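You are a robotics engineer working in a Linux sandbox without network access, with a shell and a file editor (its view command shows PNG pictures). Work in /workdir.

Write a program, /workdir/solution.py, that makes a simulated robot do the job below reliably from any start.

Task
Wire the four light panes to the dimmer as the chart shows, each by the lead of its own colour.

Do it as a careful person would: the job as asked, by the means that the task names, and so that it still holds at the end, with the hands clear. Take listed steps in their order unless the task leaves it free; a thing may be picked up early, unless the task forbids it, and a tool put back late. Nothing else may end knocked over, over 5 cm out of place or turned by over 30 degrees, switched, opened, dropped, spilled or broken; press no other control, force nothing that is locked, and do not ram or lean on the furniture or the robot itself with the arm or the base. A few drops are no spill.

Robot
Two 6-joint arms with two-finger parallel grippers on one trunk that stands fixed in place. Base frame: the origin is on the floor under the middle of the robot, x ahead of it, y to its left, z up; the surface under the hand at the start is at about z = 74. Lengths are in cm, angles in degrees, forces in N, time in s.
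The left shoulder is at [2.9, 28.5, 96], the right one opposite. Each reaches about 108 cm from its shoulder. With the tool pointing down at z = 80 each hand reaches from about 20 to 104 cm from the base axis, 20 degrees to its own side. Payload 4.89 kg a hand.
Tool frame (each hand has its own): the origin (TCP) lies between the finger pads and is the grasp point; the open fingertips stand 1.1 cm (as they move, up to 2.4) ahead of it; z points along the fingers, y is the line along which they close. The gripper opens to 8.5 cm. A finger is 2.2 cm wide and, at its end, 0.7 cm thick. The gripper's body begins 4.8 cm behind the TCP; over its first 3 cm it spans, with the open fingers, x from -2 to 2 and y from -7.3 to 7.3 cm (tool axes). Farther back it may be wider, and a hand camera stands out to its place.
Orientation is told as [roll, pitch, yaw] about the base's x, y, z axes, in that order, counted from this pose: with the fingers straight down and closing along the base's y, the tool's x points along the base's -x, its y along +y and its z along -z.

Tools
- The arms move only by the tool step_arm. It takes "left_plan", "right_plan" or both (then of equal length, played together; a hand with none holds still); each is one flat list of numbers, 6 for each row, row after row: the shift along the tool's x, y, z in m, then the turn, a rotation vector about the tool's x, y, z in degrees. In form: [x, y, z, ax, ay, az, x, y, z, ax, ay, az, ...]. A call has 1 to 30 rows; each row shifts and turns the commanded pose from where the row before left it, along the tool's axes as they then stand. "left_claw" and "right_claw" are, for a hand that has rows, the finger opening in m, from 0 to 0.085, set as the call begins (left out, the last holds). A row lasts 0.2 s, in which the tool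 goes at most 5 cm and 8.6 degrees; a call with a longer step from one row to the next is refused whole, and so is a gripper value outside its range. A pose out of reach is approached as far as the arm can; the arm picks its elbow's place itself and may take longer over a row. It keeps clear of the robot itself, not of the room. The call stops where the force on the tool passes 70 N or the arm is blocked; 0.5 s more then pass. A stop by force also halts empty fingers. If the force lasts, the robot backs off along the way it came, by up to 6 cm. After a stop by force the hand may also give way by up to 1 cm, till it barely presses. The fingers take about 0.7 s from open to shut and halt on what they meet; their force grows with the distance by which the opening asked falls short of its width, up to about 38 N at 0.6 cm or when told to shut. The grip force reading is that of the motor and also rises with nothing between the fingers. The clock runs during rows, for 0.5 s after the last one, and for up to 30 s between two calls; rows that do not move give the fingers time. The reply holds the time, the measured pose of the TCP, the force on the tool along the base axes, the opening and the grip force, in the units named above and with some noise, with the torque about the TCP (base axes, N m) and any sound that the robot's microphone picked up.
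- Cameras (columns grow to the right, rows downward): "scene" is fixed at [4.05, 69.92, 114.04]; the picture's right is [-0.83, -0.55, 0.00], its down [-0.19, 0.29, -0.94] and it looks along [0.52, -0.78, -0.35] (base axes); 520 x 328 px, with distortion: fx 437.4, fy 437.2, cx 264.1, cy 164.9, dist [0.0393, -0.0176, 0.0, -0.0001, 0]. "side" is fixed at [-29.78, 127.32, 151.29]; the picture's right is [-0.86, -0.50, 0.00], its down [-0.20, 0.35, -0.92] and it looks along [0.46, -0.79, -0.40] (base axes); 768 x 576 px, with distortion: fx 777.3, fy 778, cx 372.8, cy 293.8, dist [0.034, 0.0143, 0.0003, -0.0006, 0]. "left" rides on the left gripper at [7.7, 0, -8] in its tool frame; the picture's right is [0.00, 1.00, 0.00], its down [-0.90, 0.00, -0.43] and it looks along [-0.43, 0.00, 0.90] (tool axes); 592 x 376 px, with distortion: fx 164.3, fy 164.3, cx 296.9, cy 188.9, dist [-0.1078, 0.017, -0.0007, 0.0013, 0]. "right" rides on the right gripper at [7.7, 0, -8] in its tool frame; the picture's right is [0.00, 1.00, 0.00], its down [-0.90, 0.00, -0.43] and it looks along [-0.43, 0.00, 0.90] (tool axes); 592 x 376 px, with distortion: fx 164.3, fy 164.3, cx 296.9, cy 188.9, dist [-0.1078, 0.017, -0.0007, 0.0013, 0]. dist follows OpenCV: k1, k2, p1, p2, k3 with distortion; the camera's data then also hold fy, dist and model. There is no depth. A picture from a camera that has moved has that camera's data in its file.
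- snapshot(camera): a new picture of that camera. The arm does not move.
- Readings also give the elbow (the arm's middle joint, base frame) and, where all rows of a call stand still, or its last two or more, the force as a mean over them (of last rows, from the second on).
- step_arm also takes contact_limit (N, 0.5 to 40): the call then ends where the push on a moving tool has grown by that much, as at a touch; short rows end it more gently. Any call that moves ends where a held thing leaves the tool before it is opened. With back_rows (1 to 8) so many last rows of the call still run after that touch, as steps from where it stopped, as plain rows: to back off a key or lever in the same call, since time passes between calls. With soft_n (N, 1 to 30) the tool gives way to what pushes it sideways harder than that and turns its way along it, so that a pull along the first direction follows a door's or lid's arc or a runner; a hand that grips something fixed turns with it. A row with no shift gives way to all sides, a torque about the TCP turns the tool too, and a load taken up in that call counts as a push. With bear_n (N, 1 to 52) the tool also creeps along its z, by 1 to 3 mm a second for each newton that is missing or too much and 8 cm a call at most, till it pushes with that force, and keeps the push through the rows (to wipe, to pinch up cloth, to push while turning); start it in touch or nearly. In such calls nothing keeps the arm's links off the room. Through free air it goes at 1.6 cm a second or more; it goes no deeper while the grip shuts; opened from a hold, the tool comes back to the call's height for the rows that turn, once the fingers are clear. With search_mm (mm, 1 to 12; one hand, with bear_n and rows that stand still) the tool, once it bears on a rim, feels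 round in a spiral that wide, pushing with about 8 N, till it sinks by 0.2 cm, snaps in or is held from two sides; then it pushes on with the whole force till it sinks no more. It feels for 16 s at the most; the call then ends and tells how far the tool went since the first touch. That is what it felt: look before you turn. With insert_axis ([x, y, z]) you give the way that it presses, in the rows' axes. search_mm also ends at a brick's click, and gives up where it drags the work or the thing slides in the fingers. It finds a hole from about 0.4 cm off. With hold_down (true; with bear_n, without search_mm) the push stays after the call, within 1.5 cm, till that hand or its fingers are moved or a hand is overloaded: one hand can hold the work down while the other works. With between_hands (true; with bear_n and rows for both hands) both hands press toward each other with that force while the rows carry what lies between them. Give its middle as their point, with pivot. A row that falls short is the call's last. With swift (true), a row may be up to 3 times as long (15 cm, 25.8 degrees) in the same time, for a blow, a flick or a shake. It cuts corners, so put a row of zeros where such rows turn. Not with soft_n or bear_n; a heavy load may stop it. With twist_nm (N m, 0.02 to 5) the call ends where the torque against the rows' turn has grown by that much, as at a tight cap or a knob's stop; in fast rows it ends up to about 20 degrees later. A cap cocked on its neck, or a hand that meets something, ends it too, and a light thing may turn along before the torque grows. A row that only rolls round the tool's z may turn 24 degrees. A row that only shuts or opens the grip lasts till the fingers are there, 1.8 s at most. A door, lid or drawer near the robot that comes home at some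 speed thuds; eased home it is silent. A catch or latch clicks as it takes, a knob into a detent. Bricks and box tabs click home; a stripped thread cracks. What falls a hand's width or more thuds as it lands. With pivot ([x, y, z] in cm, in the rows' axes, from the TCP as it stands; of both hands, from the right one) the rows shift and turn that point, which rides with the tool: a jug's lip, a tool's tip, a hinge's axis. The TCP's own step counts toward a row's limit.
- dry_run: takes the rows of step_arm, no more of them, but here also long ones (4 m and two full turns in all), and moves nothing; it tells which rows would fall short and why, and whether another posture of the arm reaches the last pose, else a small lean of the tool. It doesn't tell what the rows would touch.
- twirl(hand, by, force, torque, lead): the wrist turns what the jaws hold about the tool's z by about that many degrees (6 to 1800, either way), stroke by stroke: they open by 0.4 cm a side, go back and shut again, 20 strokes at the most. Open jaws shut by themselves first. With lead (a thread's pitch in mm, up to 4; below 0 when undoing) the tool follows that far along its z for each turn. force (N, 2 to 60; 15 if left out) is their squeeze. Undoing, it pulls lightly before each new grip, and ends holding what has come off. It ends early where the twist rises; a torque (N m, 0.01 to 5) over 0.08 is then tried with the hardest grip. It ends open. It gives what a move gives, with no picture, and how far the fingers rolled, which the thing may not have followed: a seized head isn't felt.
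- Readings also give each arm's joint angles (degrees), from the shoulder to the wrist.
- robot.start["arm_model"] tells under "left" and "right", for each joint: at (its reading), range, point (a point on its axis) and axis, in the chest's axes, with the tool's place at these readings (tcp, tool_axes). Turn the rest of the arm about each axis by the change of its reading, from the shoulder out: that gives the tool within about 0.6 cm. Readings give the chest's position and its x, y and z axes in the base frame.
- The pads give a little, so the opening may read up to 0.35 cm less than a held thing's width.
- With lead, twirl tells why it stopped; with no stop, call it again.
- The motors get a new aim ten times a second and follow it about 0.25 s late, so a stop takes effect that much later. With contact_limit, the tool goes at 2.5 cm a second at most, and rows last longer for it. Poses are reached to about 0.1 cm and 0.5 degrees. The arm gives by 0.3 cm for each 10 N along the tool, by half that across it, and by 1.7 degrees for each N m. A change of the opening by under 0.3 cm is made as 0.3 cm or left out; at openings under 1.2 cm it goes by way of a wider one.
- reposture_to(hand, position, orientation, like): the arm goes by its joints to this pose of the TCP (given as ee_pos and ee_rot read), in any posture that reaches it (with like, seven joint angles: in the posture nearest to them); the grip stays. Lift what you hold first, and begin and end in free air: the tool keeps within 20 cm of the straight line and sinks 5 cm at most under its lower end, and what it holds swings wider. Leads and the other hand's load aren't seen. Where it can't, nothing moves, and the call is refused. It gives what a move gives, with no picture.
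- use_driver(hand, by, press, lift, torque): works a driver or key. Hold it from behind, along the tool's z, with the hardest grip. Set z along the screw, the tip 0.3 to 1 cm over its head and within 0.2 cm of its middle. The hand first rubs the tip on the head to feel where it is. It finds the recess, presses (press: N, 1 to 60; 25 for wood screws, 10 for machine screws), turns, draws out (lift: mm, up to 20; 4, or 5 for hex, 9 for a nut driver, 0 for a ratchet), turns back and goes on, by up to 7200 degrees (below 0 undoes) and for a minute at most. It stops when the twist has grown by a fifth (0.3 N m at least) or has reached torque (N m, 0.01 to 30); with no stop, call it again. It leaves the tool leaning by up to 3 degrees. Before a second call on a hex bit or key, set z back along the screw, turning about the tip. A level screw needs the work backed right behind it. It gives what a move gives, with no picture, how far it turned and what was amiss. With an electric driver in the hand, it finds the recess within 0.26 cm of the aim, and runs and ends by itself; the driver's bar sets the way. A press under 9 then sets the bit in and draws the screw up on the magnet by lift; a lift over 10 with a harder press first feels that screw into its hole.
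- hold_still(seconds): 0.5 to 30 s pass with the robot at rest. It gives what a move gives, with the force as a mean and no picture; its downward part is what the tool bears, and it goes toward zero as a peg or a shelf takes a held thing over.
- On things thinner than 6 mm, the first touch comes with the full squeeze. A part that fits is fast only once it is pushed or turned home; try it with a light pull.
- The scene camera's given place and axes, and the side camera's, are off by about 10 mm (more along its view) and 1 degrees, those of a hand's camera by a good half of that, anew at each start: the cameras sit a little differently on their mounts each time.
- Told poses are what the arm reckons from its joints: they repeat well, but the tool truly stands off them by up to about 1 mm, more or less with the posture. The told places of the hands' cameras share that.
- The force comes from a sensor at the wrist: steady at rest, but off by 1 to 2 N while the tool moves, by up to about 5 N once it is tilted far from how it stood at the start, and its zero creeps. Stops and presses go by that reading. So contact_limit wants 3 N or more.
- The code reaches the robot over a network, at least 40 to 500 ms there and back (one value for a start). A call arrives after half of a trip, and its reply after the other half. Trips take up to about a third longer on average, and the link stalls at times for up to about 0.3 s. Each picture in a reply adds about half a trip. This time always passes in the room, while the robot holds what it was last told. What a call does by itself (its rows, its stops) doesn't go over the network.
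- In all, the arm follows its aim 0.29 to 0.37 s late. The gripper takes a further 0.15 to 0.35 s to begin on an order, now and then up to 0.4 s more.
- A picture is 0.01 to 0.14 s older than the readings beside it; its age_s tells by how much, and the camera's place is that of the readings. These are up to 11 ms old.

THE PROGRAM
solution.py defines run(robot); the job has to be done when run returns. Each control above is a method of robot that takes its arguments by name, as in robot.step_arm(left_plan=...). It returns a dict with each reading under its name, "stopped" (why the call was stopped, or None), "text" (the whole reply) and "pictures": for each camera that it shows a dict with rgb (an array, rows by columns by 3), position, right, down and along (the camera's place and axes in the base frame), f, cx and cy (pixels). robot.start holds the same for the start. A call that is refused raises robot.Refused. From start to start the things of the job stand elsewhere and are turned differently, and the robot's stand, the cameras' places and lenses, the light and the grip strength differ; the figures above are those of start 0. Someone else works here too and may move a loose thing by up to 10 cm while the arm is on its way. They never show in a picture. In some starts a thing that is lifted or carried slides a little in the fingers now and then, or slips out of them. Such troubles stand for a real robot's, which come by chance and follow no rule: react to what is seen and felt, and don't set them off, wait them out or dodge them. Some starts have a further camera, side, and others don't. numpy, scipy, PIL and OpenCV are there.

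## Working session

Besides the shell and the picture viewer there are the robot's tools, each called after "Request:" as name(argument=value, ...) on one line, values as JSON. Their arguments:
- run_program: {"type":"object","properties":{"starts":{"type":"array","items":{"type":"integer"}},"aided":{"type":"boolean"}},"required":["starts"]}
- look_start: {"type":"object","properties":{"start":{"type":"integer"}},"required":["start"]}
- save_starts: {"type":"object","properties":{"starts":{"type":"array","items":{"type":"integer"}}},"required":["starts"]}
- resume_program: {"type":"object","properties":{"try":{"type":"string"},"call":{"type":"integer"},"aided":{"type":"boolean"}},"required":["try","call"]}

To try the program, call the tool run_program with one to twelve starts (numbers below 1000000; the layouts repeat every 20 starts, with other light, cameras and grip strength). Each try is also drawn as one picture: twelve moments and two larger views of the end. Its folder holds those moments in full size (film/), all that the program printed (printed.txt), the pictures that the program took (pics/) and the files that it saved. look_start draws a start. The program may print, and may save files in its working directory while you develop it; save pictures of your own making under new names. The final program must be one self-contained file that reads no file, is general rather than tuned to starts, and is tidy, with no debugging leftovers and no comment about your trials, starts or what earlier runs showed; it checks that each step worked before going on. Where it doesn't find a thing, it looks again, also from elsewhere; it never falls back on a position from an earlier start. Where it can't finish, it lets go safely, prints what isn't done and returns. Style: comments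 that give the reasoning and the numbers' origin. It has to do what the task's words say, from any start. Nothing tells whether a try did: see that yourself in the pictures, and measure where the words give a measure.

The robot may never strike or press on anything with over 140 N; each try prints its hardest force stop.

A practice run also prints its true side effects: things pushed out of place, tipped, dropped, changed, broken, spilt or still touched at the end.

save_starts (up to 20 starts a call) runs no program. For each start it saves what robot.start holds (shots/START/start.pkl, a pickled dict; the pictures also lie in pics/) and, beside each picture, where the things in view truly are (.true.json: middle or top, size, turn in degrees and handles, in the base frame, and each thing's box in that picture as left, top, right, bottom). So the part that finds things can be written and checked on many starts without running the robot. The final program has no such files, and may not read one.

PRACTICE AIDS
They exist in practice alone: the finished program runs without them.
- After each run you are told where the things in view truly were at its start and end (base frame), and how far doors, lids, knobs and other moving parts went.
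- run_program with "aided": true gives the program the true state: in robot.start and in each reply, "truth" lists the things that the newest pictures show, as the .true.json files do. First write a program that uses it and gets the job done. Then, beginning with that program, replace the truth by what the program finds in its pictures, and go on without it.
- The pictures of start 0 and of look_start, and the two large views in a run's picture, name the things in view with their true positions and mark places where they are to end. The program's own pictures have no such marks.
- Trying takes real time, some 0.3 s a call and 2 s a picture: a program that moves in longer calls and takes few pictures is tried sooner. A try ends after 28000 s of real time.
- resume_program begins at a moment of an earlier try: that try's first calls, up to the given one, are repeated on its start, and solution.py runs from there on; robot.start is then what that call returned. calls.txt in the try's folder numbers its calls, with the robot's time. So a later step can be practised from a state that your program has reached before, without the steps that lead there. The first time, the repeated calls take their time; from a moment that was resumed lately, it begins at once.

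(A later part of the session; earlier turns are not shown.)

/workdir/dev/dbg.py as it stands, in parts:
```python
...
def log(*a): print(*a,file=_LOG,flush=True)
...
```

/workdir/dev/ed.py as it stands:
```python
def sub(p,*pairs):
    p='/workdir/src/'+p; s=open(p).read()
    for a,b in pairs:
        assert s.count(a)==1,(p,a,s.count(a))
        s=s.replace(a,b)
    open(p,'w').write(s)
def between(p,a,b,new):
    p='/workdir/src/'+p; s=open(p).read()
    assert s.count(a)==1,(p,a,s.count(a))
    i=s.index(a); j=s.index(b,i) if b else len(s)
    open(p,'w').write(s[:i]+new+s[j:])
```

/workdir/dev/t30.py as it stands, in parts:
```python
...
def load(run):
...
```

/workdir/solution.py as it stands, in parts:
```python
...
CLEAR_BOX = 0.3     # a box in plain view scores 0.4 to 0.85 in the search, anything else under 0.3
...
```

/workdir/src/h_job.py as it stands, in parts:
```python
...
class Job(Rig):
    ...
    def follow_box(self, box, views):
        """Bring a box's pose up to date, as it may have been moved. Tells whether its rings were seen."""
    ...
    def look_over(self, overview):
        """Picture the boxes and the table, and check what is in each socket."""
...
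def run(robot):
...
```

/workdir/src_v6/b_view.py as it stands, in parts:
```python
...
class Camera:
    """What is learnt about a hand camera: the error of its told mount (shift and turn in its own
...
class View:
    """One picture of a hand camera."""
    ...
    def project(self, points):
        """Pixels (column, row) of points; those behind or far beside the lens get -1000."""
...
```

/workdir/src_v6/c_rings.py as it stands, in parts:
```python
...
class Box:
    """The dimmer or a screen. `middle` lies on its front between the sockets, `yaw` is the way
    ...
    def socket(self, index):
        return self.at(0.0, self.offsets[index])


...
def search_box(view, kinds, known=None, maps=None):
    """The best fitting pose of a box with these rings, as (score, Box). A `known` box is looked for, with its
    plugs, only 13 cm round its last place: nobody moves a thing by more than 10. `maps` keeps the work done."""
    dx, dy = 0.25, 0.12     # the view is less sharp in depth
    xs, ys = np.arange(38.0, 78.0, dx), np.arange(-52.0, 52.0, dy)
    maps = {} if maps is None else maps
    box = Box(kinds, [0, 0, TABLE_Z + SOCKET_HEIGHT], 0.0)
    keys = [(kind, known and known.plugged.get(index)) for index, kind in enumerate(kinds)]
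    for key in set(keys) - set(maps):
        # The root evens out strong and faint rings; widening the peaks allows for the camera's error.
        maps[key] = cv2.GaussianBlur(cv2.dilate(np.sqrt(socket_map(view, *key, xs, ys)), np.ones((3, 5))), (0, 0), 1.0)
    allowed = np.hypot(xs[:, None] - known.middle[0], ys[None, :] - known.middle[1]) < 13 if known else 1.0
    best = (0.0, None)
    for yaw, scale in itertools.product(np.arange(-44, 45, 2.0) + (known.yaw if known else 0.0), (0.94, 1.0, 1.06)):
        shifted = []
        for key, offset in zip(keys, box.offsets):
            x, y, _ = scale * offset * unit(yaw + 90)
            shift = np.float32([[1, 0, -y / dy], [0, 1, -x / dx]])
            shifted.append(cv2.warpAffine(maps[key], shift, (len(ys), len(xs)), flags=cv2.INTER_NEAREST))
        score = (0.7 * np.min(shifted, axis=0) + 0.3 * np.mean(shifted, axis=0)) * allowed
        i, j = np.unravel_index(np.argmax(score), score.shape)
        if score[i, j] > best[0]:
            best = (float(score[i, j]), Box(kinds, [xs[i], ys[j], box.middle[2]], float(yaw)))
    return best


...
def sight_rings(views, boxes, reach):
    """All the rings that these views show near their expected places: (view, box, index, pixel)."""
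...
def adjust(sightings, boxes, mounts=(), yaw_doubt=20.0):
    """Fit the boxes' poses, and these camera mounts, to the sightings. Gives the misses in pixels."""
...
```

```bash
cd /workdir && sed -n 735,830p runs/042_start200/log.txt | cut -c1-200; cat dev/pic.py; cat dev/t30.py
```

```text
> take (Grasp(right blue [33.34,5.74] h172 s0.98 to=('red', 1) [33.59,5.71,76.47] [0,0,172] o2.2))
  #525 t1068/1117 L 11r [36.03,37.98,118.04] [0.1,0.3,-0.1] F[0.4,-0.7,-1.0] g2.15 {'left_claw': 0.022} 
  #526 t1074/1118 R 24r [33.64,5.79,85.01] [0.2,0.0,172.4] F[0.1,-0.9,-0.2] g2.15 {'right_claw': 0.022} 
  #527 snap right
< aim Grasp(right blue [33.20,5.81] h172 s0.97 to=('red', 1) [33.45,5.78,76.47] [0,0,172] o2.2) 
  #528 t1076/1120 R 3r [33.45,5.76,80.47] [-0.2,0.0,172.4] F[0.6,-0.4,0.3] g2.15 {'cl': 6} 
  #529 snap right
< aim Grasp(right blue [33.25,5.80] h172 s0.97 to=('red', 1) [33.50,5.77,76.47] [0,0,172] o2.2) 
  #530 t1079/1121 R 2r [33.49,5.80,77.25] [-0.2,0.0,172.4] F[0.4,-0.9,0.2] g2.15 {'cl': 6} 
  #531 t1080/1122 R 4r [33.47,5.73,76.54] [0.4,-0.1,172.8] F[0.3,-0.6,0.3] g2.15 {'cl': 4} 
  #532 t1082/1123 R 1r [33.48,5.74,76.55] [0.3,-0.1,172.8] F[0.4,-0.6,0.4] g1.07 {'right_claw': 0.0} 
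> plug_in (Box(red [59.68,-24.24,78.26] 4.6 [0]) 1)
  #533 t1089/1133 R 9r [36.10,-0.42,85.87] [0.2,-5.0,145.9] F[0.2,0.7,-0.8] g1.07 {'cl': 4.5} 
  #534 t1092/1138 R 4r [38.69,-6.56,86.75] [0.0,-9.3,119.0] F[0.3,-0.1,-0.2] g1.07 {'cl': 4.5} 
  #535 t1095/1144 R 5r [41.39,-12.62,87.54] [0.4,-14.7,92.0] F[0.2,0.4,-0.7] g1.07 {'cl': 4.5} 
  #536 t1099/1149 R 4r [44.00,-18.88,88.54] [0.1,-19.3,65.3] F[-0.5,-0.9,-0.2] g1.07 {'cl': 4.5} 
  #537 t1102/1154 R 4r [46.68,-24.99,89.40] [-0.1,-23.8,38.1] F[-1.5,-2.1,0.6] g1.07 {'cl': 4.5} 
  #538 t1106/1159 R 5r [49.27,-31.06,90.22] [-0.1,-28.9,11.3] F[-0.8,-2.6,1.1] g1.07 {'cl': 4.5} 
  #539 t1107/1161 R 2r [49.96,-32.71,90.44] [0.1,-30.1,4.5] F[-1.0,-2.3,1.2] g1.07 {'cl': 4.5} 
  #540 snap right
< follow_box True Box(red [58.17,-24.34,78.27] 14.7 [0])
> hold_box (Box(red [58.17,-24.34,78.27] 14.7 [0]) 1)
  #541 t1113/1167 L 20r [58.34,-18.36,85.88] [8.1,-32.8,-42.4] F[-0.8,-0.6,-1.7] g0.0 {'left_claw': 0.0} 
  #542 t1115/1168 L 1r [58.18,-18.31,83.42] [8.1,-32.8,-42.4] F[-1.2,-0.6,-1.2] g0.0 {'cl': 6} 
  #543 t1116/1170 L 8r [58.16,-18.34,82.86] [7.8,-32.3,-42.6] F[-0.2,-1.0,-0.7] g0.0 {'cl': 4} STOP row 6 (left hand): limit
  #544 t1118/1172 L 5r [57.97,-18.40,82.60] [8.5,-34.0,-42.9] F[-12.2,3.6,40.5] g0.0 {'bear_n': 45.0, 'hold_down': True, 'insert_axis': [0.538, -0.118, 0.835]} 
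  #545 t1120/1175 L 7r [57.16,-18.09,80.45] [8.1,-33.3,-42.9] F[-3.5,2.9,2.6] g0.0 {'bear_n': 45.0, 'hold_down': True, 'insert_axis': [0.538, -0.118, 0.835]} STOP row 7 (left hand): the force on the t
! TROUBLE in hold_box : the hold did not build up
! TROUBLE in plug_in : the hold did not build up
  #546 t1122/1177 L 3r [57.11,-18.22,84.74] [8.0,-33.2,-42.9] F[-0.4,-1.3,-1.9] g0.0  
  #547 t1126/1180 L 21r [35.85,37.93,117.88] [0.0,-0.3,0.0] F[0.8,-1.4,-0.5] g2.2 {'left_claw': 0.022} 
> put_down ()
  #548 t1130/1186 R 1r [49.47,-31.73,89.07] [0.3,-22.7,4.4] F[-0.2,-2.4,1.2] g1.07 {'cl': 4.5} 
  #549 t1132/1188 R 1r [48.98,-30.66,87.70] [-0.1,-15.0,4.6] F[-0.2,-1.6,0.6] g1.07 {'cl': 4.5} 
  #550 t1133/1189 R 1r [48.42,-29.70,86.37] [0.0,-7.3,4.5] F[0.2,-1.6,-0.2] g1.07 {'cl': 4.5} 
  #551 t1134/1190 R 1r [47.98,-28.73,85.02] [0.1,-0.2,4.5] F[0.5,-0.4,0.3] g1.07 {'cl': 4.5} 
  #552 t1138/1195 R 4r [48.02,-28.75,77.67] [0.1,-0.2,4.5] F[0.2,-0.6,0.0] g1.07 {'cl': 4.5} 
  #553 t1140/1198 R 6r [47.91,-28.71,76.77] [-0.1,0.4,4.5] F[0.7,0.0,1.3] g1.07 {'cl': 4} STOP row 6 (right hand): limit
  #554 t1141/1200 R 1r [47.91,-28.71,76.77] [-0.1,0.4,4.5] F[0.6,-0.8,-0.3] g2.23 {'right_claw': 0.022} 
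  #555 t1143/1201 R 3r [47.88,-28.70,84.96] [-0.1,0.3,4.5] F[0.4,-0.9,-0.6] g2.23  
  #556 t1146/1202 R 13r [35.95,-37.87,117.99] [0.1,-0.2,0.1] F[0.0,-0.4,-0.1] g2.23 {'right_claw': 0.022} 
> look_over ((47 14 24))
  #557 t1149/1203 R 12r [43.71,-14.47,90.89] [-0.3,-39.8,-0.1] F[-0.6,-4.5,2.8] g8.53 {'right_claw': 0.085} 
  #558 t1152/1204 L 12r [43.67,13.64,91.03] [0.0,-40.0,0.1] F[-1.5,-1.1,-0.6] g8.47 {'left_claw': 0.085} 
  #559 snap left
  #560 snap right
< follow_box True Box(white [59.67,-0.30,78.27] -1.9 [1, 3])
< follow_box True Box(red [59.86,-24.30,78.27] 3.9 [0])
< follow_box True Box(green [60.91,23.65,78.27] 0.0 [0, 1])
  #561 t1156/1207 L 8r [46.99,13.72,98.03] [-0.2,-0.1,0.0] F[-0.2,-1.1,-0.8] g8.47 {'left_claw': 0.085} 
  #562 t1158/1208 R 8r [46.94,-14.31,98.01] [0.0,-0.1,0.1] F[0.1,-0.1,-0.6] g8.53 {'right_claw': 0.085} 
  #563 snap left
  #564 snap right
< pairings ((Plug(red [51.08,-4.42,74.55] h99 s0.81) white 0))
< pairings ((Plug(blue [42.01,0.67,74.55] h-165 s0.98) red 1) (Plug(blue [47.92,-28.18,74.55] h32 s0.93) white 2))
< grasp_for Grasp(right blue [42.01,0.67] h-165 s0.98 to=('red', 1) [42.25,0.74,76.47] [0,0,195] o2.2) Plug(blue [42.01,0.67,74.55] h-165 s0.98)
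< choose Grasp(right blue [42.01,0.67] h-165 s0.98 to=('red', 1) [42.25,0.74,76.47] [0,0,195] o2.2) 
> take (Grasp(right blue [42.01,0.67] h-165 s0.98 to=('red', 1) [42.25,0.74,76.47] [0,0,195] o2.2))
  #565 t1163/1212 L 11r [36.07,37.94,118.02] [0.0,-0.1,-0.1] F[0.9,-1.0,-1.0] g2.29 {'left_claw': 0.022} 
  #566 t1169/1213 R 27r [42.28,0.73,84.98] [-0.2,-0.2,-164.7] F[0.3,-0.5,-0.3] g2.15 {'right_claw': 0.022} 
  #567 snap right
< aim Grasp(right blue [41.70,0.64] h-165 s0.97 to=('red', 1) [41.95,0.71,76.47] [0,0,195] o2.2) 
  #568 t1172/1215 R 3r [41.95,0.69,80.49] [0.2,0.2,-165.1] F[0.6,-0.6,-0.8] g2.15 {'cl': 6} 
  #569 snap right
< aim Grasp(right blue [41.80,0.67] h-165 s0.97 to=('red', 1) [42.04,0.73,76.47] [0,0,195] o2.2) 
  #570 t1174/1216 R 2r [42.04,0.73,77.26] [0.2,0.2,-165.1] F[0.7,-0.4,-0.2] g2.15 {'cl': 6} 
  #571 t1176/1216 R 4r [42.01,0.72,76.43] [-0.3,0.1,-165.1] F[0.6,-0.4,0.3] g2.15 {'cl': 4} 
  #572 t1177/1217 R 1r [42.03,0.75,76.52] [-0.2,-0.4,-165.1] F[0.9,0.1,-0.1] g1.07 {'right_claw': 0.0} 
> plug_in (Box(red [59.86,-24.30,78.27] 3.9 [0]) 1)
  #573 t1183/1227 R 9r [43.20,-3.96,85.77] [-0.4,-4.6,167.7] F[0.4,0.2,-0.9] g1.07 {'cl': 4.5} 
  #574 t1186/1232 R 5r [44.29,-8.79,86.52] [-0.2,-8.6,140.3] F[0.3,0.4,-0.8] g1.07 {'cl': 4.5} 
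  #575 t1189/1238 R 5r [45.50,-13.47,87.39] [-0.1,-13.0,113.2] F[0.0,0.3,-0.7] g1.07 {'cl': 4.5} 
  #576 t1191/1242 R 5r [46.56,-18.34,88.12] [-0.2,-17.5,85.8] F[-0.9,-1.0,-1.1] g1.07 {'cl': 4.5} 
  #577 t1194/1246 R 4r [47.81,-23.07,88.90] [0.1,-21.5,58.4] F[-0.5,-1.3,-0.7] g1.07 {'cl': 4.5} 
  #578 t1197/1250 R 5r [48.87,-27.83,89.71] [-0.1,-25.8,31.3] F[-1.0,-1.9,0.1] g1.07 {'cl': 4.5} 
  #579 t1199/1255 R 5r [49.99,-32.58,90.47] [-0.2,-30.0,3.9] F[0.2,-1.1,0.1] g1.07 {'cl': 4.5} 
  #580 t1200/1256 R 1r [50.00,-32.54,90.45] [-0.3,-30.0,3.9] F[0.3,-1.4,0.3] g1.07 {'cl': 4.5} 
  #581 snap right
< follow_box True Box(red [58.14,-24.63,78.27] 3.9 [0])
> hold_box (Box(red [58.14,-24.63,78.27] 3.9 [0]) 1)
  #582 t1206/1261 L 20r [59.12,-18.68,85.40] [7.8,-32.0,-53.3] F[-0.5,-1.0,-0.8] g0.0 {'left_claw': 0.0} 
  #583 t1207/1262 L 1r [59.27,-18.71,83.45] [8.2,-32.7,-53.5] F[-0.5,-0.8,-0.7] g0.0 {'cl': 6} 
  #584 t1209/1263 L 8r [59.29,-18.79,83.26] [8.2,-32.7,-53.0] F[-0.1,-0.8,-0.2] g0.0 {'cl': 4} STOP row 4 (left hand): limit
  #585 t1210/1265 L 5r [59.23,-18.75,83.23] [8.7,-34.1,-53.2] F[-6.1,5.0,43.2] g0.0 {'bear_n': 45.0, 'hold_down': True, 'insert_axis': [0.538, -0.118, 0.835]} 
  #586 t1212/1267 L 6r [58.90,-18.73,83.18] [8.9,-34.9,-53.4] F[2.1,-1.6,45.4] g0.0 {'bear_n': 45.0, 'hold_down': True, 'insert_axis': [0.538, -0.118, 0.835]} 
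< hold_box -0.00 
  #587 t1215/1270 R 4r [53.59,-32.57,86.71] [0.2,-29.9,3.7] F[-1.1,-2.7,1.2] g1.07 {'cl': 4.5}  lF[2,-2,46]
  #588 snap right
  #589 t1219/1276 R 4r [53.25,-27.61,86.56] [-0.4,-30.0,4.4] F[-0.8,-3.8,1.0] g1.07 {'cl': 4.5}  lF[2,-1,45]
  #590 snap right
> find_hole (Box(red [59.58,-24.38,78.27] 4.5 [0]) 1 -0.00)
  #591 t1220/1277 R 1r [53.96,-28.18,86.16] [-0.3,-22.5,4.4] F[-0.9,-2.8,0.6] g1.07 {'cl': 4.5}  lF[2,-1,45]
  #592 t1222/1278 R 1r [54.81,-28.73,85.75] [0.1,-14.9,4.2] F[0.0,-1.7,0.9] g1.07 {'cl': 4.5}  lF[2,-1,46]
  #593 t1222/1279 R 1r [55.49,-29.15,85.43] [-0.3,-7.6,4.9] F[-0.1,-1.2,-0.1] g1.07 {'cl': 4.5}  lF[2,-1,46]
  #594 t1224/1281 R 2r [56.25,-29.79,85.04] [0.0,0.1,4.3] F[0.1,0.0,-0.7] g1.07 {'cl': 4.5}  lF[2,-1,46]
  #595 t1226/1284 R 3r [56.25,-29.76,80.24] [0.1,0.1,4.3] F[0.6,-0.2,-0.3] g1.07 {'cl': 4.5}  lF[2,-1,45]
# pic.py run scale cols call...: tiles the pictures of these calls (upper part), enlarged
import sys,re,glob,os,cv2,numpy as np
run=sys.argv[1]; sc=float(sys.argv[2]); cols=int(sys.argv[3])
fs=[f for f in sorted(glob.glob(f'/workdir/runs/{run}/pics/*.png'),key=lambda f:int(os.path.basename(f).split('_')[0])) if not os.path.basename(f).startswith('000') and ('left' in f or 'right' in f)]
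calls=[int(m.group(1)) for m in re.finditer(r'#(\d+) snap',open(f'/workdir/runs/{run}/log.txt').read())]
assert len(fs)==len(calls),(len(fs),len(calls))
T=[]
for a in sys.argv[4:]:
    c=int(a.rstrip('c')); k=int(np.argmin(np.abs(np.array(calls)-c))); im=cv2.imread(fs[k])
    im=cv2.resize(im[100:250,197:397],None,fx=sc*2.96,fy=sc*2.96*260/444,interpolation=cv2.INTER_CUBIC) if a.endswith('cc') else cv2.resize(im[95:225,149:445],None,fx=2*sc,fy=2*sc,interpolation=cv2.INTER_CUBIC) if a.endswith('c') else cv2.resize(im[:260],None,fx=sc,fy=sc,interpolation=cv2.INTER_CUBIC)
    cv2.putText(im,f'#{calls[k]}',(3,14),0,.5,(0,255,255),1); T.append(im)
T+=[T[0]*0]*(-len(T)%cols)
cv2.imwrite('/tmp/a.png',np.vstack([np.hstack(T[i:i+cols]) for i in range(0,len(T),cols)]))
import sys,pickle,json,glob,os,re,numpy as np,cv2
exec(''.join(open(f).read() for f in sorted(glob.glob('/workdir/src/[a-x]_*.py'))))
def load(run):
    fs=[f for f in sorted(glob.glob(f'/workdir/runs/{run}/pics/*.png'),key=lambda f:int(os.path.basename(f).split('_')[0])) if not os.path.basename(f).startswith('000') and ('left' in f or 'right' in f)]
    for vs,bs,truth in pickle.load(open(f'/workdir/runs/{run}/looks.pkl','rb')):
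        views=[]
        for k,call,mount,white in vs:
            p=json.load(open(fs[k][:-4]+'.json')); p=p.get('camera',p); p['rgb']=cv2.imread(fs[k])[...,::-1]
            c=Camera(); c.mount=mount; c.white=white; views.append(View(p,c))
        boxes=[]
        for k,m,y,pl in bs: boxes.append(Box(k,m,y)); boxes[-1].plugged=pl
        yield vs[0][1],views,boxes,truth
if __name__=='__main__':
    run,colour,lo,hi=sys.argv[1],sys.argv[2],int(sys.argv[3]),int(sys.argv[4]); x,y=map(float,sys.argv[5:7]); T=[]
    for call,views,boxes,_ in load(run):
        if lo<=call<=hi:
            print(call,[[(p.middle[:2].round(1).tolist(),round(p.heading),round(p.score,2)) for p in find_plugs(v,colour,boxes)] for v in views],'=>',[(p.middle[:2].round(1).tolist(),round(p.score,2)) for p in loose_plugs(views,colour,boxes)])
            X,Y=np.meshgrid(x+np.arange(6,-6,-.05),y+np.arange(8,-8,-.05),indexing='ij'); P=np.stack([X,Y,X*0+74.55],-1)
            T.append(np.hstack([v.sample(v.rgb,v.project(P)) for v in views]))
    cv2.imwrite('/tmp/a.png',np.vstack(T[:4])[...,::-1])
```

```bash
cd /workdir && python dev/pic.py 042_start200 1.5 2 540 581 588 590 && cat > dev/t32.py <<'E'
import sys
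sys.argv=sys.argv
exec(open('/workdir/dev/t30.py').read().split("if __name__")[0])
def at_call(run,call):
    fs=[f for f in sorted(glob.glob(f'/workdir/runs/{run}/pics/*.png'),key=lambda f:int(os.path.basename(f).split('_')[0])) if not os.path.basename(f).startswith('000') and ('left' in f or 'right' in f)]
    calls=[int(m.group(1)) for m in re.finditer(r'#(\d+) snap',open(f'/workdir/runs/{run}/log.txt').read())]
    last=None
    for c,views,boxes,_ in load(run):
        if c>call: break
        last=(views,boxes)
    f=fs[calls.index(call)]
    p=json.load(open(f[:-4]+'.json')); p=p.get('camera',p); p['rgb']=cv2.imread(f)[...,::-1]
    return View(p,last[0][0 if 'left' in f else 1].camera),last[1]
if __name__=='__main__':
  for call in map(int,sys.argv[3:]):
    v,boxes=at_call(sys.argv[1],call); box=boxes[int(sys.argv[2])]
    print(call,box.kinds,box.middle,box.yaw,box.plugged)
    print(' direct',[(i,p.round(1),v.project(box.socket(i)).round(1)) for _,_,i,p in sight_rings([v],[box],1.5)])
    s,f=search_box(v,box.kinds,box); f.plugged=box.plugged
    print(' search',s,f.middle,f.yaw,[(i,p.round(1)) for _,_,i,p in sight_rings([v],[f],1.5)])
E
python dev/t32.py 042_start200 1 540 581
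```

```text
540 ('red', 'blue') [ 59.68481208 -24.24070267  78.26304279] 4.627808995410881 {0: 'red'}
 direct []
 search 0.5131528973579407 [ 59.   -24.52  78.27] 14.62780899541088 [(0, array([377.6, 177.8]))]
581 ('red', 'blue') [ 59.85706276 -24.29697658  78.27425327] 3.877527936271052 {0: 'red'}
 direct [(0, array([374.5, 180.9]), array([371.7, 187.4]))]
 search 0.6755260229110718 [ 59.75 -24.4   78.27] 7.877527936271052 [(0, array([375. , 180.6]))]
```

View /tmp/a.png

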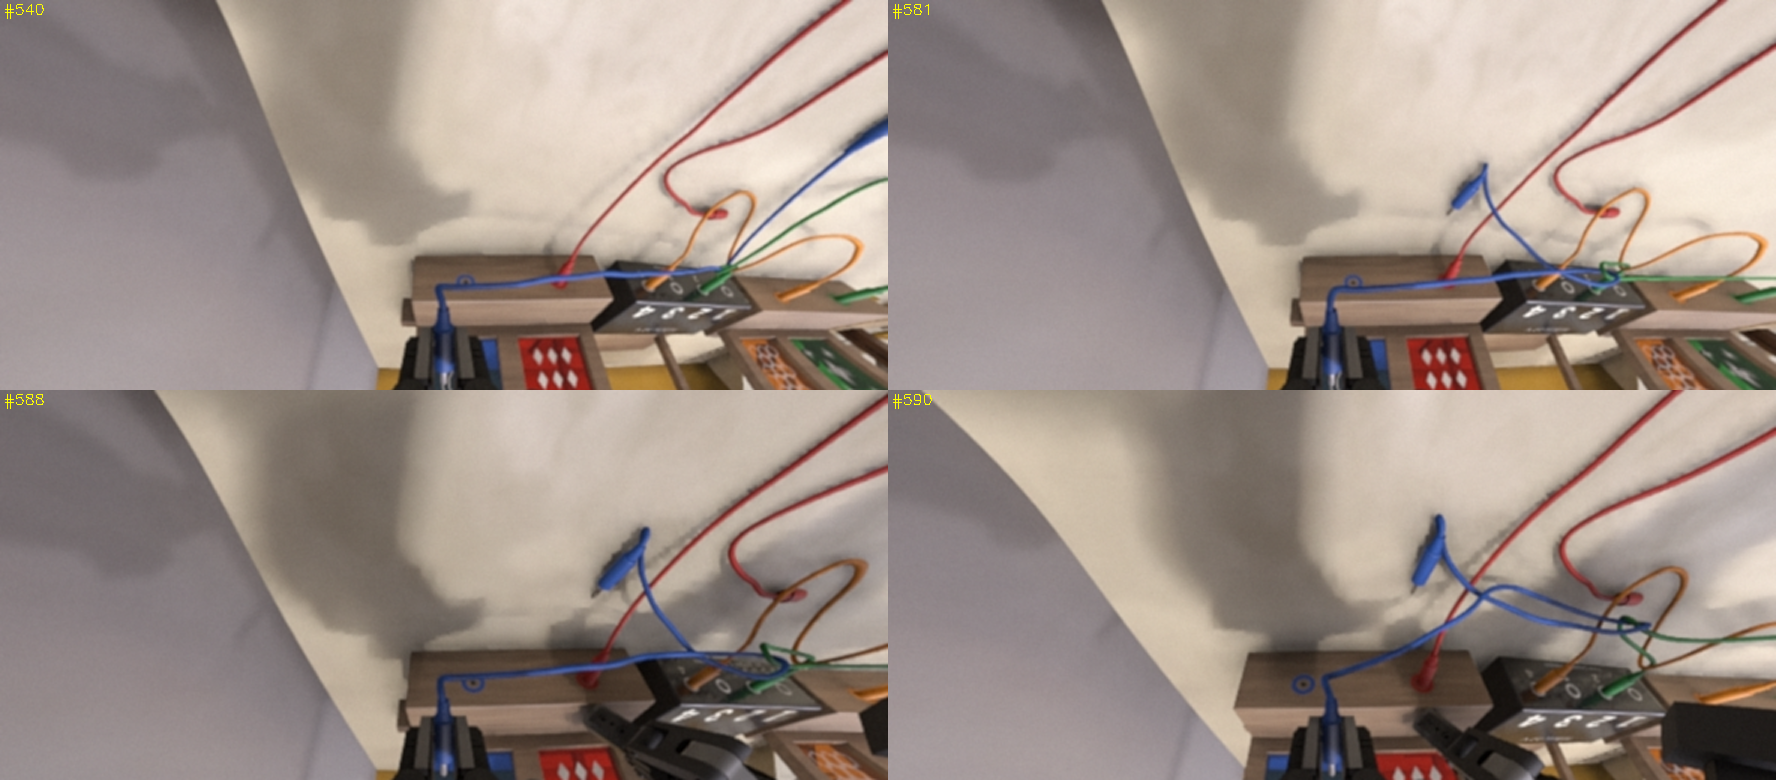

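```bash
cd /workdir && cat dev/ed.py && cat > dev/t33.py <<'E'
import sys
exec(open('/workdir/dev/t32.py').read().split("if __name__=='__main__':\n  for call")[0])
import multiprocessing as mp
def one(run):
    L=open(f'/workdir/runs/{run}/log.txt').read().splitlines()
    fs=[f for f in sorted(glob.glob(f'/workdir/runs/{run}/pics/*.png'),key=lambda f:int(os.path.basename(f).split('_')[0])) if not os.path.basename(f).startswith('000') and ('left' in f or 'right' in f)]
    calls=[int(m.group(1)) for m in re.finditer(r'#(\d+) snap','\n'.join(L))]
    looks=pickle.load(open(f'/workdir/runs/{run}/looks.pkl','rb'))
    out=[]
    for n,l in enumerate(L):
        if l.startswith('> plug_in'):
            kind=l.split('Box(')[1].split()[0]; idx=int(l.strip()[-2])
            c=next((int(m.group(1)) for x in L[n:n+40] for m in [re.search(r'#(\d+) snap',x)] if m),None)
            if c is None: continue
            vs,bs,_=[k for k in looks if k[0][0][1]<c][-1]
            f=fs[calls.index(c)]; p=json.load(open(f[:-4]+'.json')); p=p.get('camera',p); p['rgb']=cv2.imread(f)[...,::-1]
            cam=Camera(); _,_,cam.mount,cam.white=vs[0 if 'left' in f else 1]; v=View(p,cam)
            k,m,y,pl=[b for b in bs if b[0][0]==kind][0]; box=Box(k,m.copy(),y); box.plugged=pl
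            s=sight_rings([v],[box],1.5); e=sum(i not in pl for _,_,i,_ in s); q=len(s)-e
            if s: adjust(s,[box],yaw_doubt=3.0)
            out.append((run[-3:],c,kind,idx,e,q,round(float(np.linalg.norm(box.middle-m)),2),round(box.yaw-y,1)))
    return out
if __name__=='__main__':
    runs=[os.path.basename(r) for r in sorted(glob.glob('/workdir/runs/042_*'))]
    R=sum(mp.Pool(4).map(one,runs),[])
    print(len(R),collections.Counter((r[4],r[5]) for r in R))
    for r in R:
        if r[4]==0 or r[6]>0.5: print(r)
E
python dev/t33.py
```

```text
def sub(p,*pairs):
    p='/workdir/src/'+p; s=open(p).read()
    for a,b in pairs:
        assert s.count(a)==1,(p,a,s.count(a))
        s=s.replace(a,b)
    open(p,'w').write(s)
def between(p,a,b,new):
    p='/workdir/src/'+p; s=open(p).read()
    assert s.count(a)==1,(p,a,s.count(a))
    i=s.index(a); j=s.index(b,i) if b else len(s)
    open(p,'w').write(s[:i]+new+s[j:])
101 Counter({(2, 0): 24, (1, 1): 22, (3, 1): 14, (2, 2): 14, (1, 3): 12, (4, 0): 11, (0, 0): 1, (0, 1): 1, (3, 0): 1, (1, 2): 1})
('200', 540, 'red', 1, 0, 0, 0.0, np.float64(0.0))
('200', 581, 'red', 1, 0, 1, 1.75, np.float64(0.1))
```

```bash
cd /workdir && cp -r src src_v7 && PYTHONPATH=dev python - <<'E'
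from ed import *
between('h_job.py','    def follow_box(self','    def look_over(self','''    def follow_box(self, box, views):
        """Bring a box's pose up to date, as it may have been moved. Tells whether enough of its rings were seen."""
        def evidence(placed):
            # A ring with a plug in it is easily mismatched where a cord crosses it, so it counts half.
            return sum(0.5 if index in box.plugged else 1.0 for _, _, index, _ in sight_rings(views, [placed], 1.5))

        score, found = max((search_box(view, box.kinds, box) for view in views), key=lambda result: result[0])
        found.plugged = box.plugged
        # The search is coarse, so it is heeded only if more rings show where it puts the box.
        best = max([box, found] if score > CLEAR_BOX else [box], key=evidence)
        if evidence(best) < 1:
            return False
        box.middle, box.yaw = best.middle, best.yaw
        adjust(sight_rings(views, [box], 1.5), [box], yaw_doubt=3.0)
        return True

''')
E
dev/mk.sh dev/dbg.py && grep -n "def search_box" -A3 solution.py | head; sed -n 1,260p src/d_plugs.py
```

```text
227:def search_box(view, kinds, known=None, maps=None):
228-    """The best fitting pose of a box with these rings, as (score, Box). A `known` box is looked for, with its
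229-    plugs, only 13 cm round its last place: nobody moves a thing by more than 10. `maps` keeps the work done."""
230-    dx, dy = 0.25, 0.12     # the view is less sharp in depth

# ---------------------------------------------------------------- plugs and the chart

# How well things fit a plug's outline: a plug in plain view by over 0.85; one that is partly covered,
# two cords side by side, or a brass nut, by under 0.8.
HALF_PLUG, CLEAR_PLUG, SURE_PLUG = 0.5, 0.8, 0.9


class Plug:
    """A loose plug: the middle of its body, and the heading of its pin."""

    def __init__(self, colour, middle, heading, score):
        self.colour, self.middle, self.heading, self.score = colour, middle, heading, score


def plug_outline(view, middle, heading, step):
    """A plug's coloured parts as this camera sees them, laid into the level plane through its axis."""
    along, aside = np.meshgrid(np.arange(-3.0, 2.61, step), np.arange(-1.3, 1.31, step), indexing="ij")
    sight = view.place - middle
    slant_along, slant_aside = sight @ unit(heading) / sight[2], sight @ unit(heading + 90) / sight[2]
    outline = np.zeros(along.shape, np.float32)
    rear = -BODY_LENGTH / 2
    for start, end, radius in ((rear, -rear, PLUG_RADIUS), (rear - RELIEF_LENGTH, rear, 0.3), (-9.0, rear, 0.15)):
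        # The sight line is within `radius` of the axis between the heights mid - half and mid + half.
        k = 1 + slant_aside ** 2
        mid, half = -aside * slant_aside / k, np.sqrt(np.maximum(radius ** 2 * k - aside ** 2, 0)) / k
        at, spread = along + mid * slant_along, half * abs(slant_along)
        outline[(half > 0) & (at + spread > start) & (at - spread < end)] = 1
    pixel = np.linalg.norm(sight) / view.picture["f"]
    return cv2.GaussianBlur(outline, (0, 0), 0.8 * pixel / step)


def fit_plug(view, colour, middle, headings, reach, step=0.1):
    """The plug that best explains the picture within `reach` of `middle`, with one of these headings."""
    best = Plug(colour, middle, 0.0, 0.0)
    n = int(round(reach / step))
    for heading in headings:
        outline = plug_outline(view, middle, heading, step)
        along, aside = np.meshgrid(-3.0 + step * np.arange(-n, outline.shape[0] + n),
                                   -1.3 + step * np.arange(-n, outline.shape[1] + n), indexing="ij")
        pixels = view.project(middle + along[..., None] * unit(heading) + aside[..., None] * unit(heading + 90))
        patch = view.sample(view.feature(colour), pixels)
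        # The shape has to agree, and there must be about a plug's worth of colour; a cord has a third of it.
        amount = cv2.matchTemplate(patch, outline, cv2.TM_CCORR) / (outline ** 2).sum()
        fit = cv2.matchTemplate(patch, outline, cv2.TM_CCOEFF_NORMED) * np.minimum(amount / 0.45, 1)
        i, j = np.unravel_index(np.argmax(fit), fit.shape)
        if fit[i, j] > best.score:
            place = middle + step * ((i - n) * unit(heading) + (j - n) * unit(heading + 90))
            best = Plug(colour, place, wrap(heading), float(fit[i, j]))
    return best


def hidden_by_boxes(view, points, boxes):
    """Which of these points near the table lie in or behind a box or a seated plug, as the camera sees it."""
    hidden = np.zeros(points.shape[:-1], bool)
    sight = view.place - points
    sight = sight / sight[..., 2:]
    for box in boxes:
        blocks = [(-0.1, BOX_DEPTH + 25, 0.0, box.width / 2, height) for height in (0.0, 2.0, 4.0, 6.0)]
        blocks += [(-BODY_LENGTH - RELIEF_LENGTH, 0.0, box.offsets[index], 0.8, SOCKET_HEIGHT - PLUG_RADIUS)
                   for index in box.plugged]
        for front, back, left, half_width, height in blocks:
            local = points + height * sight - box.at(0.0, left)
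            behind, aside = local @ unit(box.yaw), local @ unit(box.yaw + 90)
            hidden |= (behind > front) & (behind < back) & (np.abs(aside) < half_width)
    return hidden


def find_plugs(view, colour, boxes):
    """All that may be a loose plug of this colour, as far from the camera as a plug is some pixels wide."""
    step = 0.15
    x, y = np.meshgrid(*(np.arange(c - 36, c + 36, step) for c in view.place[:2]), indexing="ij")
    points = np.stack([x, y, np.full_like(x, TABLE_Z + PLUG_RADIUS)], -1)
    pixels = view.project(points)
    usable = view.shows(pixels, View.FREE_ROWS + 15) & ~hidden_by_boxes(view, points, boxes)
    # Blurring by a plug's radius leaves a plug much stronger than a cord.
    thick = cv2.GaussianBlur(view.sample(view.feature(colour), pixels) * usable, (0, 0), PLUG_RADIUS / step)
    peaks = np.argwhere((thick == cv2.dilate(thick, np.ones((11, 11)))) & (thick > max(0.2, 0.55 * thick.max())))
    plugs = []
    for i, j in sorted(peaks, key=lambda peak: -thick[tuple(peak)])[:8]:
        plug = fit_plug(view, colour, points[i, j], np.arange(0, 360, 12), 0.9)
        plug = fit_plug(view, colour, plug.middle, plug.heading + np.arange(-9, 10, 1.5), 0.25, 0.05)
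        if plug.score > 0.4:
            plugs.append(plug)
    return distinct(plugs)


def distinct(plugs):
    """The plugs by falling score, without the weaker of two at one place."""
    kept = []
    for plug in sorted(plugs, key=lambda p: -p.score):
        if all(np.linalg.norm(plug.middle - other.middle) > 1.3 for other in kept):
            kept.append(plug)
    return kept


def loose_plugs(views, colour, boxes):
    """The plugs of this colour that lie on the table, the clearest first. A cord that hangs near a camera
    may look as thick as a plug, but another camera then sees nothing at that place on the table."""
    plugs = []
    for view in views:
        for plug in find_plugs(view, colour, boxes):
            fits = [fit_plug(other, colour, plug.middle, [plug.heading], 0.5) for other in views
                    if other.shows(other.project(plug.middle)) and not hidden_by_boxes(other, plug.middle, boxes)]
            if len(fits) > 1:
                middle, score = np.mean([fit.middle for fit in fits], axis=0), np.mean([fit.score for fit in fits])
                plugs.append(Plug(colour, middle, plug.heading, score))
    return distinct(plugs)


def plug_in_socket(view, box, index, colour):
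    """Whether this picture shows a plug of this colour in the socket, be it home or part way in."""
    # From 1.5 to 2.5 cm in front of the socket there is the plug's body in either case.
    points = np.array([[box.at(-out, box.offsets[index] + aside) for out in (1.5, 2.0, 2.5)] for aside in (-0.3, 0, 0.3)])
    # A plug there gives over 0.47, the wood behind an empty socket under 0.35.
    return np.median(view.sample(view.feature(colour), view.project(points))) > 0.42


def runs_under(view, box, colour):
    """Where a cord of this colour crosses the table right up to the box's front, or None."""
    half = box.width / 2 + 0.2
    out, left = np.meshgrid(np.arange(0.4, 2.0, 0.15), np.arange(-half, half + 0.1, 0.1), indexing="ij")
    points = box.at(-out[..., None], left[..., None], 0.15 - SOCKET_HEIGHT)
    strip = view.sample(cv2.dilate(view.feature(colour), np.ones((2, 2))), view.project(points) + 0.5)
    # Each line along the front has to meet it. A cord gives over 0.24, bare table under 0.12.
    return points[0, strip[0].argmax()] if strip.max(1).min() > 0.17 else None


def runs_off(views, colour, x):
    """Where a cord of this colour passes this x on its way towards the robot, as (place, heading), or None.
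    Straight pieces of 4 cm are tried, also above the table: a cord arches before it bends over an edge."""
    y, z = (grid.ravel() for grid in np.meshgrid(np.arange(-48.0, 48.0, 0.1), np.arange(0.15, SOCKET_HEIGHT, 0.2)))
    middles = np.stack([np.full_like(y, x), y, TABLE_Z + z], -1)
    best = (0.18, None)     # a cord gives over 0.24 in both pictures, anything else under 0.12
    for heading in range(120, 241, 5):
        points = middles[:, None] + np.arange(-2.0, 2.1, 0.5)[:, None] * unit(heading)
        seen = np.min([view.sample(view.feature(colour), view.project(points)).mean(1) for view in views], axis=0)
        if seen.max() > best[0]:
            best = (seen.max(), (middles[seen.argmax()], heading))
    return best[1]


class Cords:
    """The cords within `reach` of `centre`, but for the end of `plug`, as maps: those on the table and those
    above it. A point in space holds a cord only if all the pictures show one there."""

    STEP = 0.15

    def __init__(self, views, boxes, centre, reach, plug=None):
        self.corner = centre[:2] - reach
        span = np.arange(0, 2 * reach, self.STEP)
        heights = np.arange(0.15, SOCKET_HEIGHT + 0.3, 0.3)     # no cord hangs higher than the sockets
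        z, x, y = np.meshgrid(TABLE_Z + heights, self.corner[0] + span, self.corner[1] + span, indexing="ij")
        points = np.stack([x, y, z], -1).reshape(-1, len(span), 3)
        witnesses, denied = np.zeros(points.shape[:2], int), np.zeros(points.shape[:2], bool)
        votes = {colour: witnesses.copy() for colour in COLOURS}
        for view in views:
            pixels, sight = view.project(points), view.place - points
            # A picture tells nothing where a box is in the line of sight: the wood passes for red or amber.
            behind = points - sight * (points[..., 2:] - TABLE_Z) / sight[..., 2:]
            tells = view.shows(pixels) & ~hidden_by_boxes(view, behind, boxes)
            # Widening the cords by a pixel allows for the cameras' errors.
            seen = {colour: view.sample(cv2.dilate(view.feature(colour), np.ones((2, 2))), pixels + 0.5) > 0.22
                    for colour in COLOURS}
            witnesses += tells
            denied |= tells & ~np.any(list(seen.values()), axis=0)
            if plug:
                across = np.cross(sight, unit(plug.heading))
                off_axis = np.abs(((points - plug.middle) * across).sum(-1))
                own = off_axis < (PLUG_RADIUS + 0.4) * np.linalg.norm(across, axis=-1)
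            for colour in COLOURS:
                # A plug's rim may take a near hue.
                if plug and abs(wrap(COLOURS[colour][0] - COLOURS[plug.colour][0])) < 45:
                    seen[colour] &= ~own
                votes[colour] += tells & seen[colour]
        # In some of the pictures another cord may lie in front, so the colour goes by the majority.
        filled = {colour: (~denied & (2 * count > witnesses)).reshape(z.shape) for colour, count in votes.items()}
        self.places = np.stack([x[0], y[0]], -1)
        self.low = {colour: cells[0] for colour, cells in filled.items()}
        # One picture alone cannot tell heights; and seen from two, a cord on the table blurs up to about 1 cm.
        witnesses = witnesses.reshape(z.shape)
        self.high = {colour: (cells & (witnesses > 1))[heights > 1.0].any(0) for colour, cells in filled.items()}
        self.all = {colour: cells[0] | (cells & (witnesses > 2)).any(0) for colour, cells in filled.items()}

    def under(self, place, yaw, half_length, half_width, but=None):
        """About how many cm of cord lie on the table in this rectangle, and how many hang over it; but for one colour."""
        along, aside = np.meshgrid(np.arange(-half_length, half_length, 0.1), np.arange(-half_width, half_width, 0.1))
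        points = place[:2] + along[..., None] * unit(yaw)[:2] + aside[..., None] * unit(yaw + 90)[:2]
        i, j = np.clip(np.round((points - self.corner) / self.STEP).astype(int), 0, len(self.places) - 1).T
        covered = (np.any([cells[i, j] for colour, cells in layer.items() if colour != but], axis=0)
                   for layer in (self.low, self.high))
        return [cells.sum() * 0.1 ** 2 / 0.6 for cells in covered]      # a cord maps 0.6 cm wide

    def lengths_from(self, plug, gap):
        """For each place, how far it is from this plug along its cord, whose map may have gaps this wide."""
        width = 2 * round(gap / self.STEP / 2) + 1
        way = cv2.dilate(self.all[plug.colour].astype(np.uint8), np.ones((width, width))) > 0
        reached = np.linalg.norm(self.places - plug.middle[:2], axis=-1) < 2.4      # the plug itself
        lengths = np.where(reached, 0.0, np.inf)
        for far in np.arange(2.4, 14.0, self.STEP):
            front = (cv2.dilate(reached.astype(np.uint8), np.ones((3, 3))) > 0) & way & ~reached
            lengths[front], reached = far, reached | front
        return lengths

    def stretches(self, plug):
        """Places where the cord that leaves this plug lies on the table, each as (middle, heading towards
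        the plug, length of cord to the plug, scatter in cm about a straight line)."""
        own = self.all[plug.colour]
        # A cord that crosses leaves a gap of 1 cm in the map, one that runs alongside a longer one.
        for gap in (1.0, 2.2, 3.5):
            places, lengths = self.places[own], self.lengths_from(plug, gap)[own]
            if np.any((6 < lengths) & (lengths < 12)):
                break
        for place, far in zip(places[::12], lengths[::12]):
            near = np.linalg.norm(places - place, axis=1) < 1.8
            if 3.4 < far < 12 and near.sum() > 40:
                middle = places[near].mean(0)
                spreads, directions = np.linalg.eigh(np.cov(places[near].T))
                dx, dy = directions[:, 1] * np.sign((places[near][np.argmin(lengths[near])] - middle) @ directions[:, 1])
                yield np.array([*middle, TABLE_Z]), np.degrees(np.arctan2(dy, dx)), far, np.sqrt(spreads[0])


def read_chart(view, dimmer):
    """The colours for the dimmer's sockets 1 to 4, or None. The chart's rows name these sockets in
    turn, and each has a patch of its colour: four patches in an evenly spaced column."""
    step = 0.15
    up, left = np.meshgrid(np.arange(38.0, -4.0, -step), np.arange(36.0, -36.0, -step), indexing="ij")
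    # The chart stands some 24 cm behind the dimmer's front; the limits below allow for a third more or less.
    pixels = view.project(dimmer.middle + np.stack([np.full_like(up, 24.0), left, up], -1))
    patches = []
    for colour in COLOURS:
        mask = ((view.sample(view.feature(colour), pixels) > 0.45) & view.shows(pixels)).astype(np.uint8)
        _, _, stats, centres = cv2.connectedComponentsWithStats(cv2.morphologyEx(mask, cv2.MORPH_OPEN, np.ones((9, 9))))
        patches.append([(colour, step * centre) for size, centre in zip(step * stats[1:, 2:4], centres[1:])
                        if size.max() < 5.0])
    best = (0.7, None)
    for column in itertools.product(*(found[:8] for found in patches)):
        column = sorted(column, key=lambda patch: patch[1][1])
        steps = np.diff([centre for _, centre in column], axis=0)
        drift, pitch = steps.mean(0)
        unevenness = np.abs(steps - steps.mean(0)).max()
        if 2.5 < pitch < 7.0 and abs(drift) < pitch / 2 and unevenness < best[0]:
            best = (unevenness, [colour for colour, _ in column])
    return best[1]
```

```bash
cd /workdir && PYTHONPATH=dev python - <<'E'
from ed import *
sub('c_rings.py',("    best = (0.0, None)\n    for yaw, scale","    best = (0.0, box)\n    for yaw, scale"))
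E
dev/mk.sh dev/dbg.py
```

```text
(no output)
```

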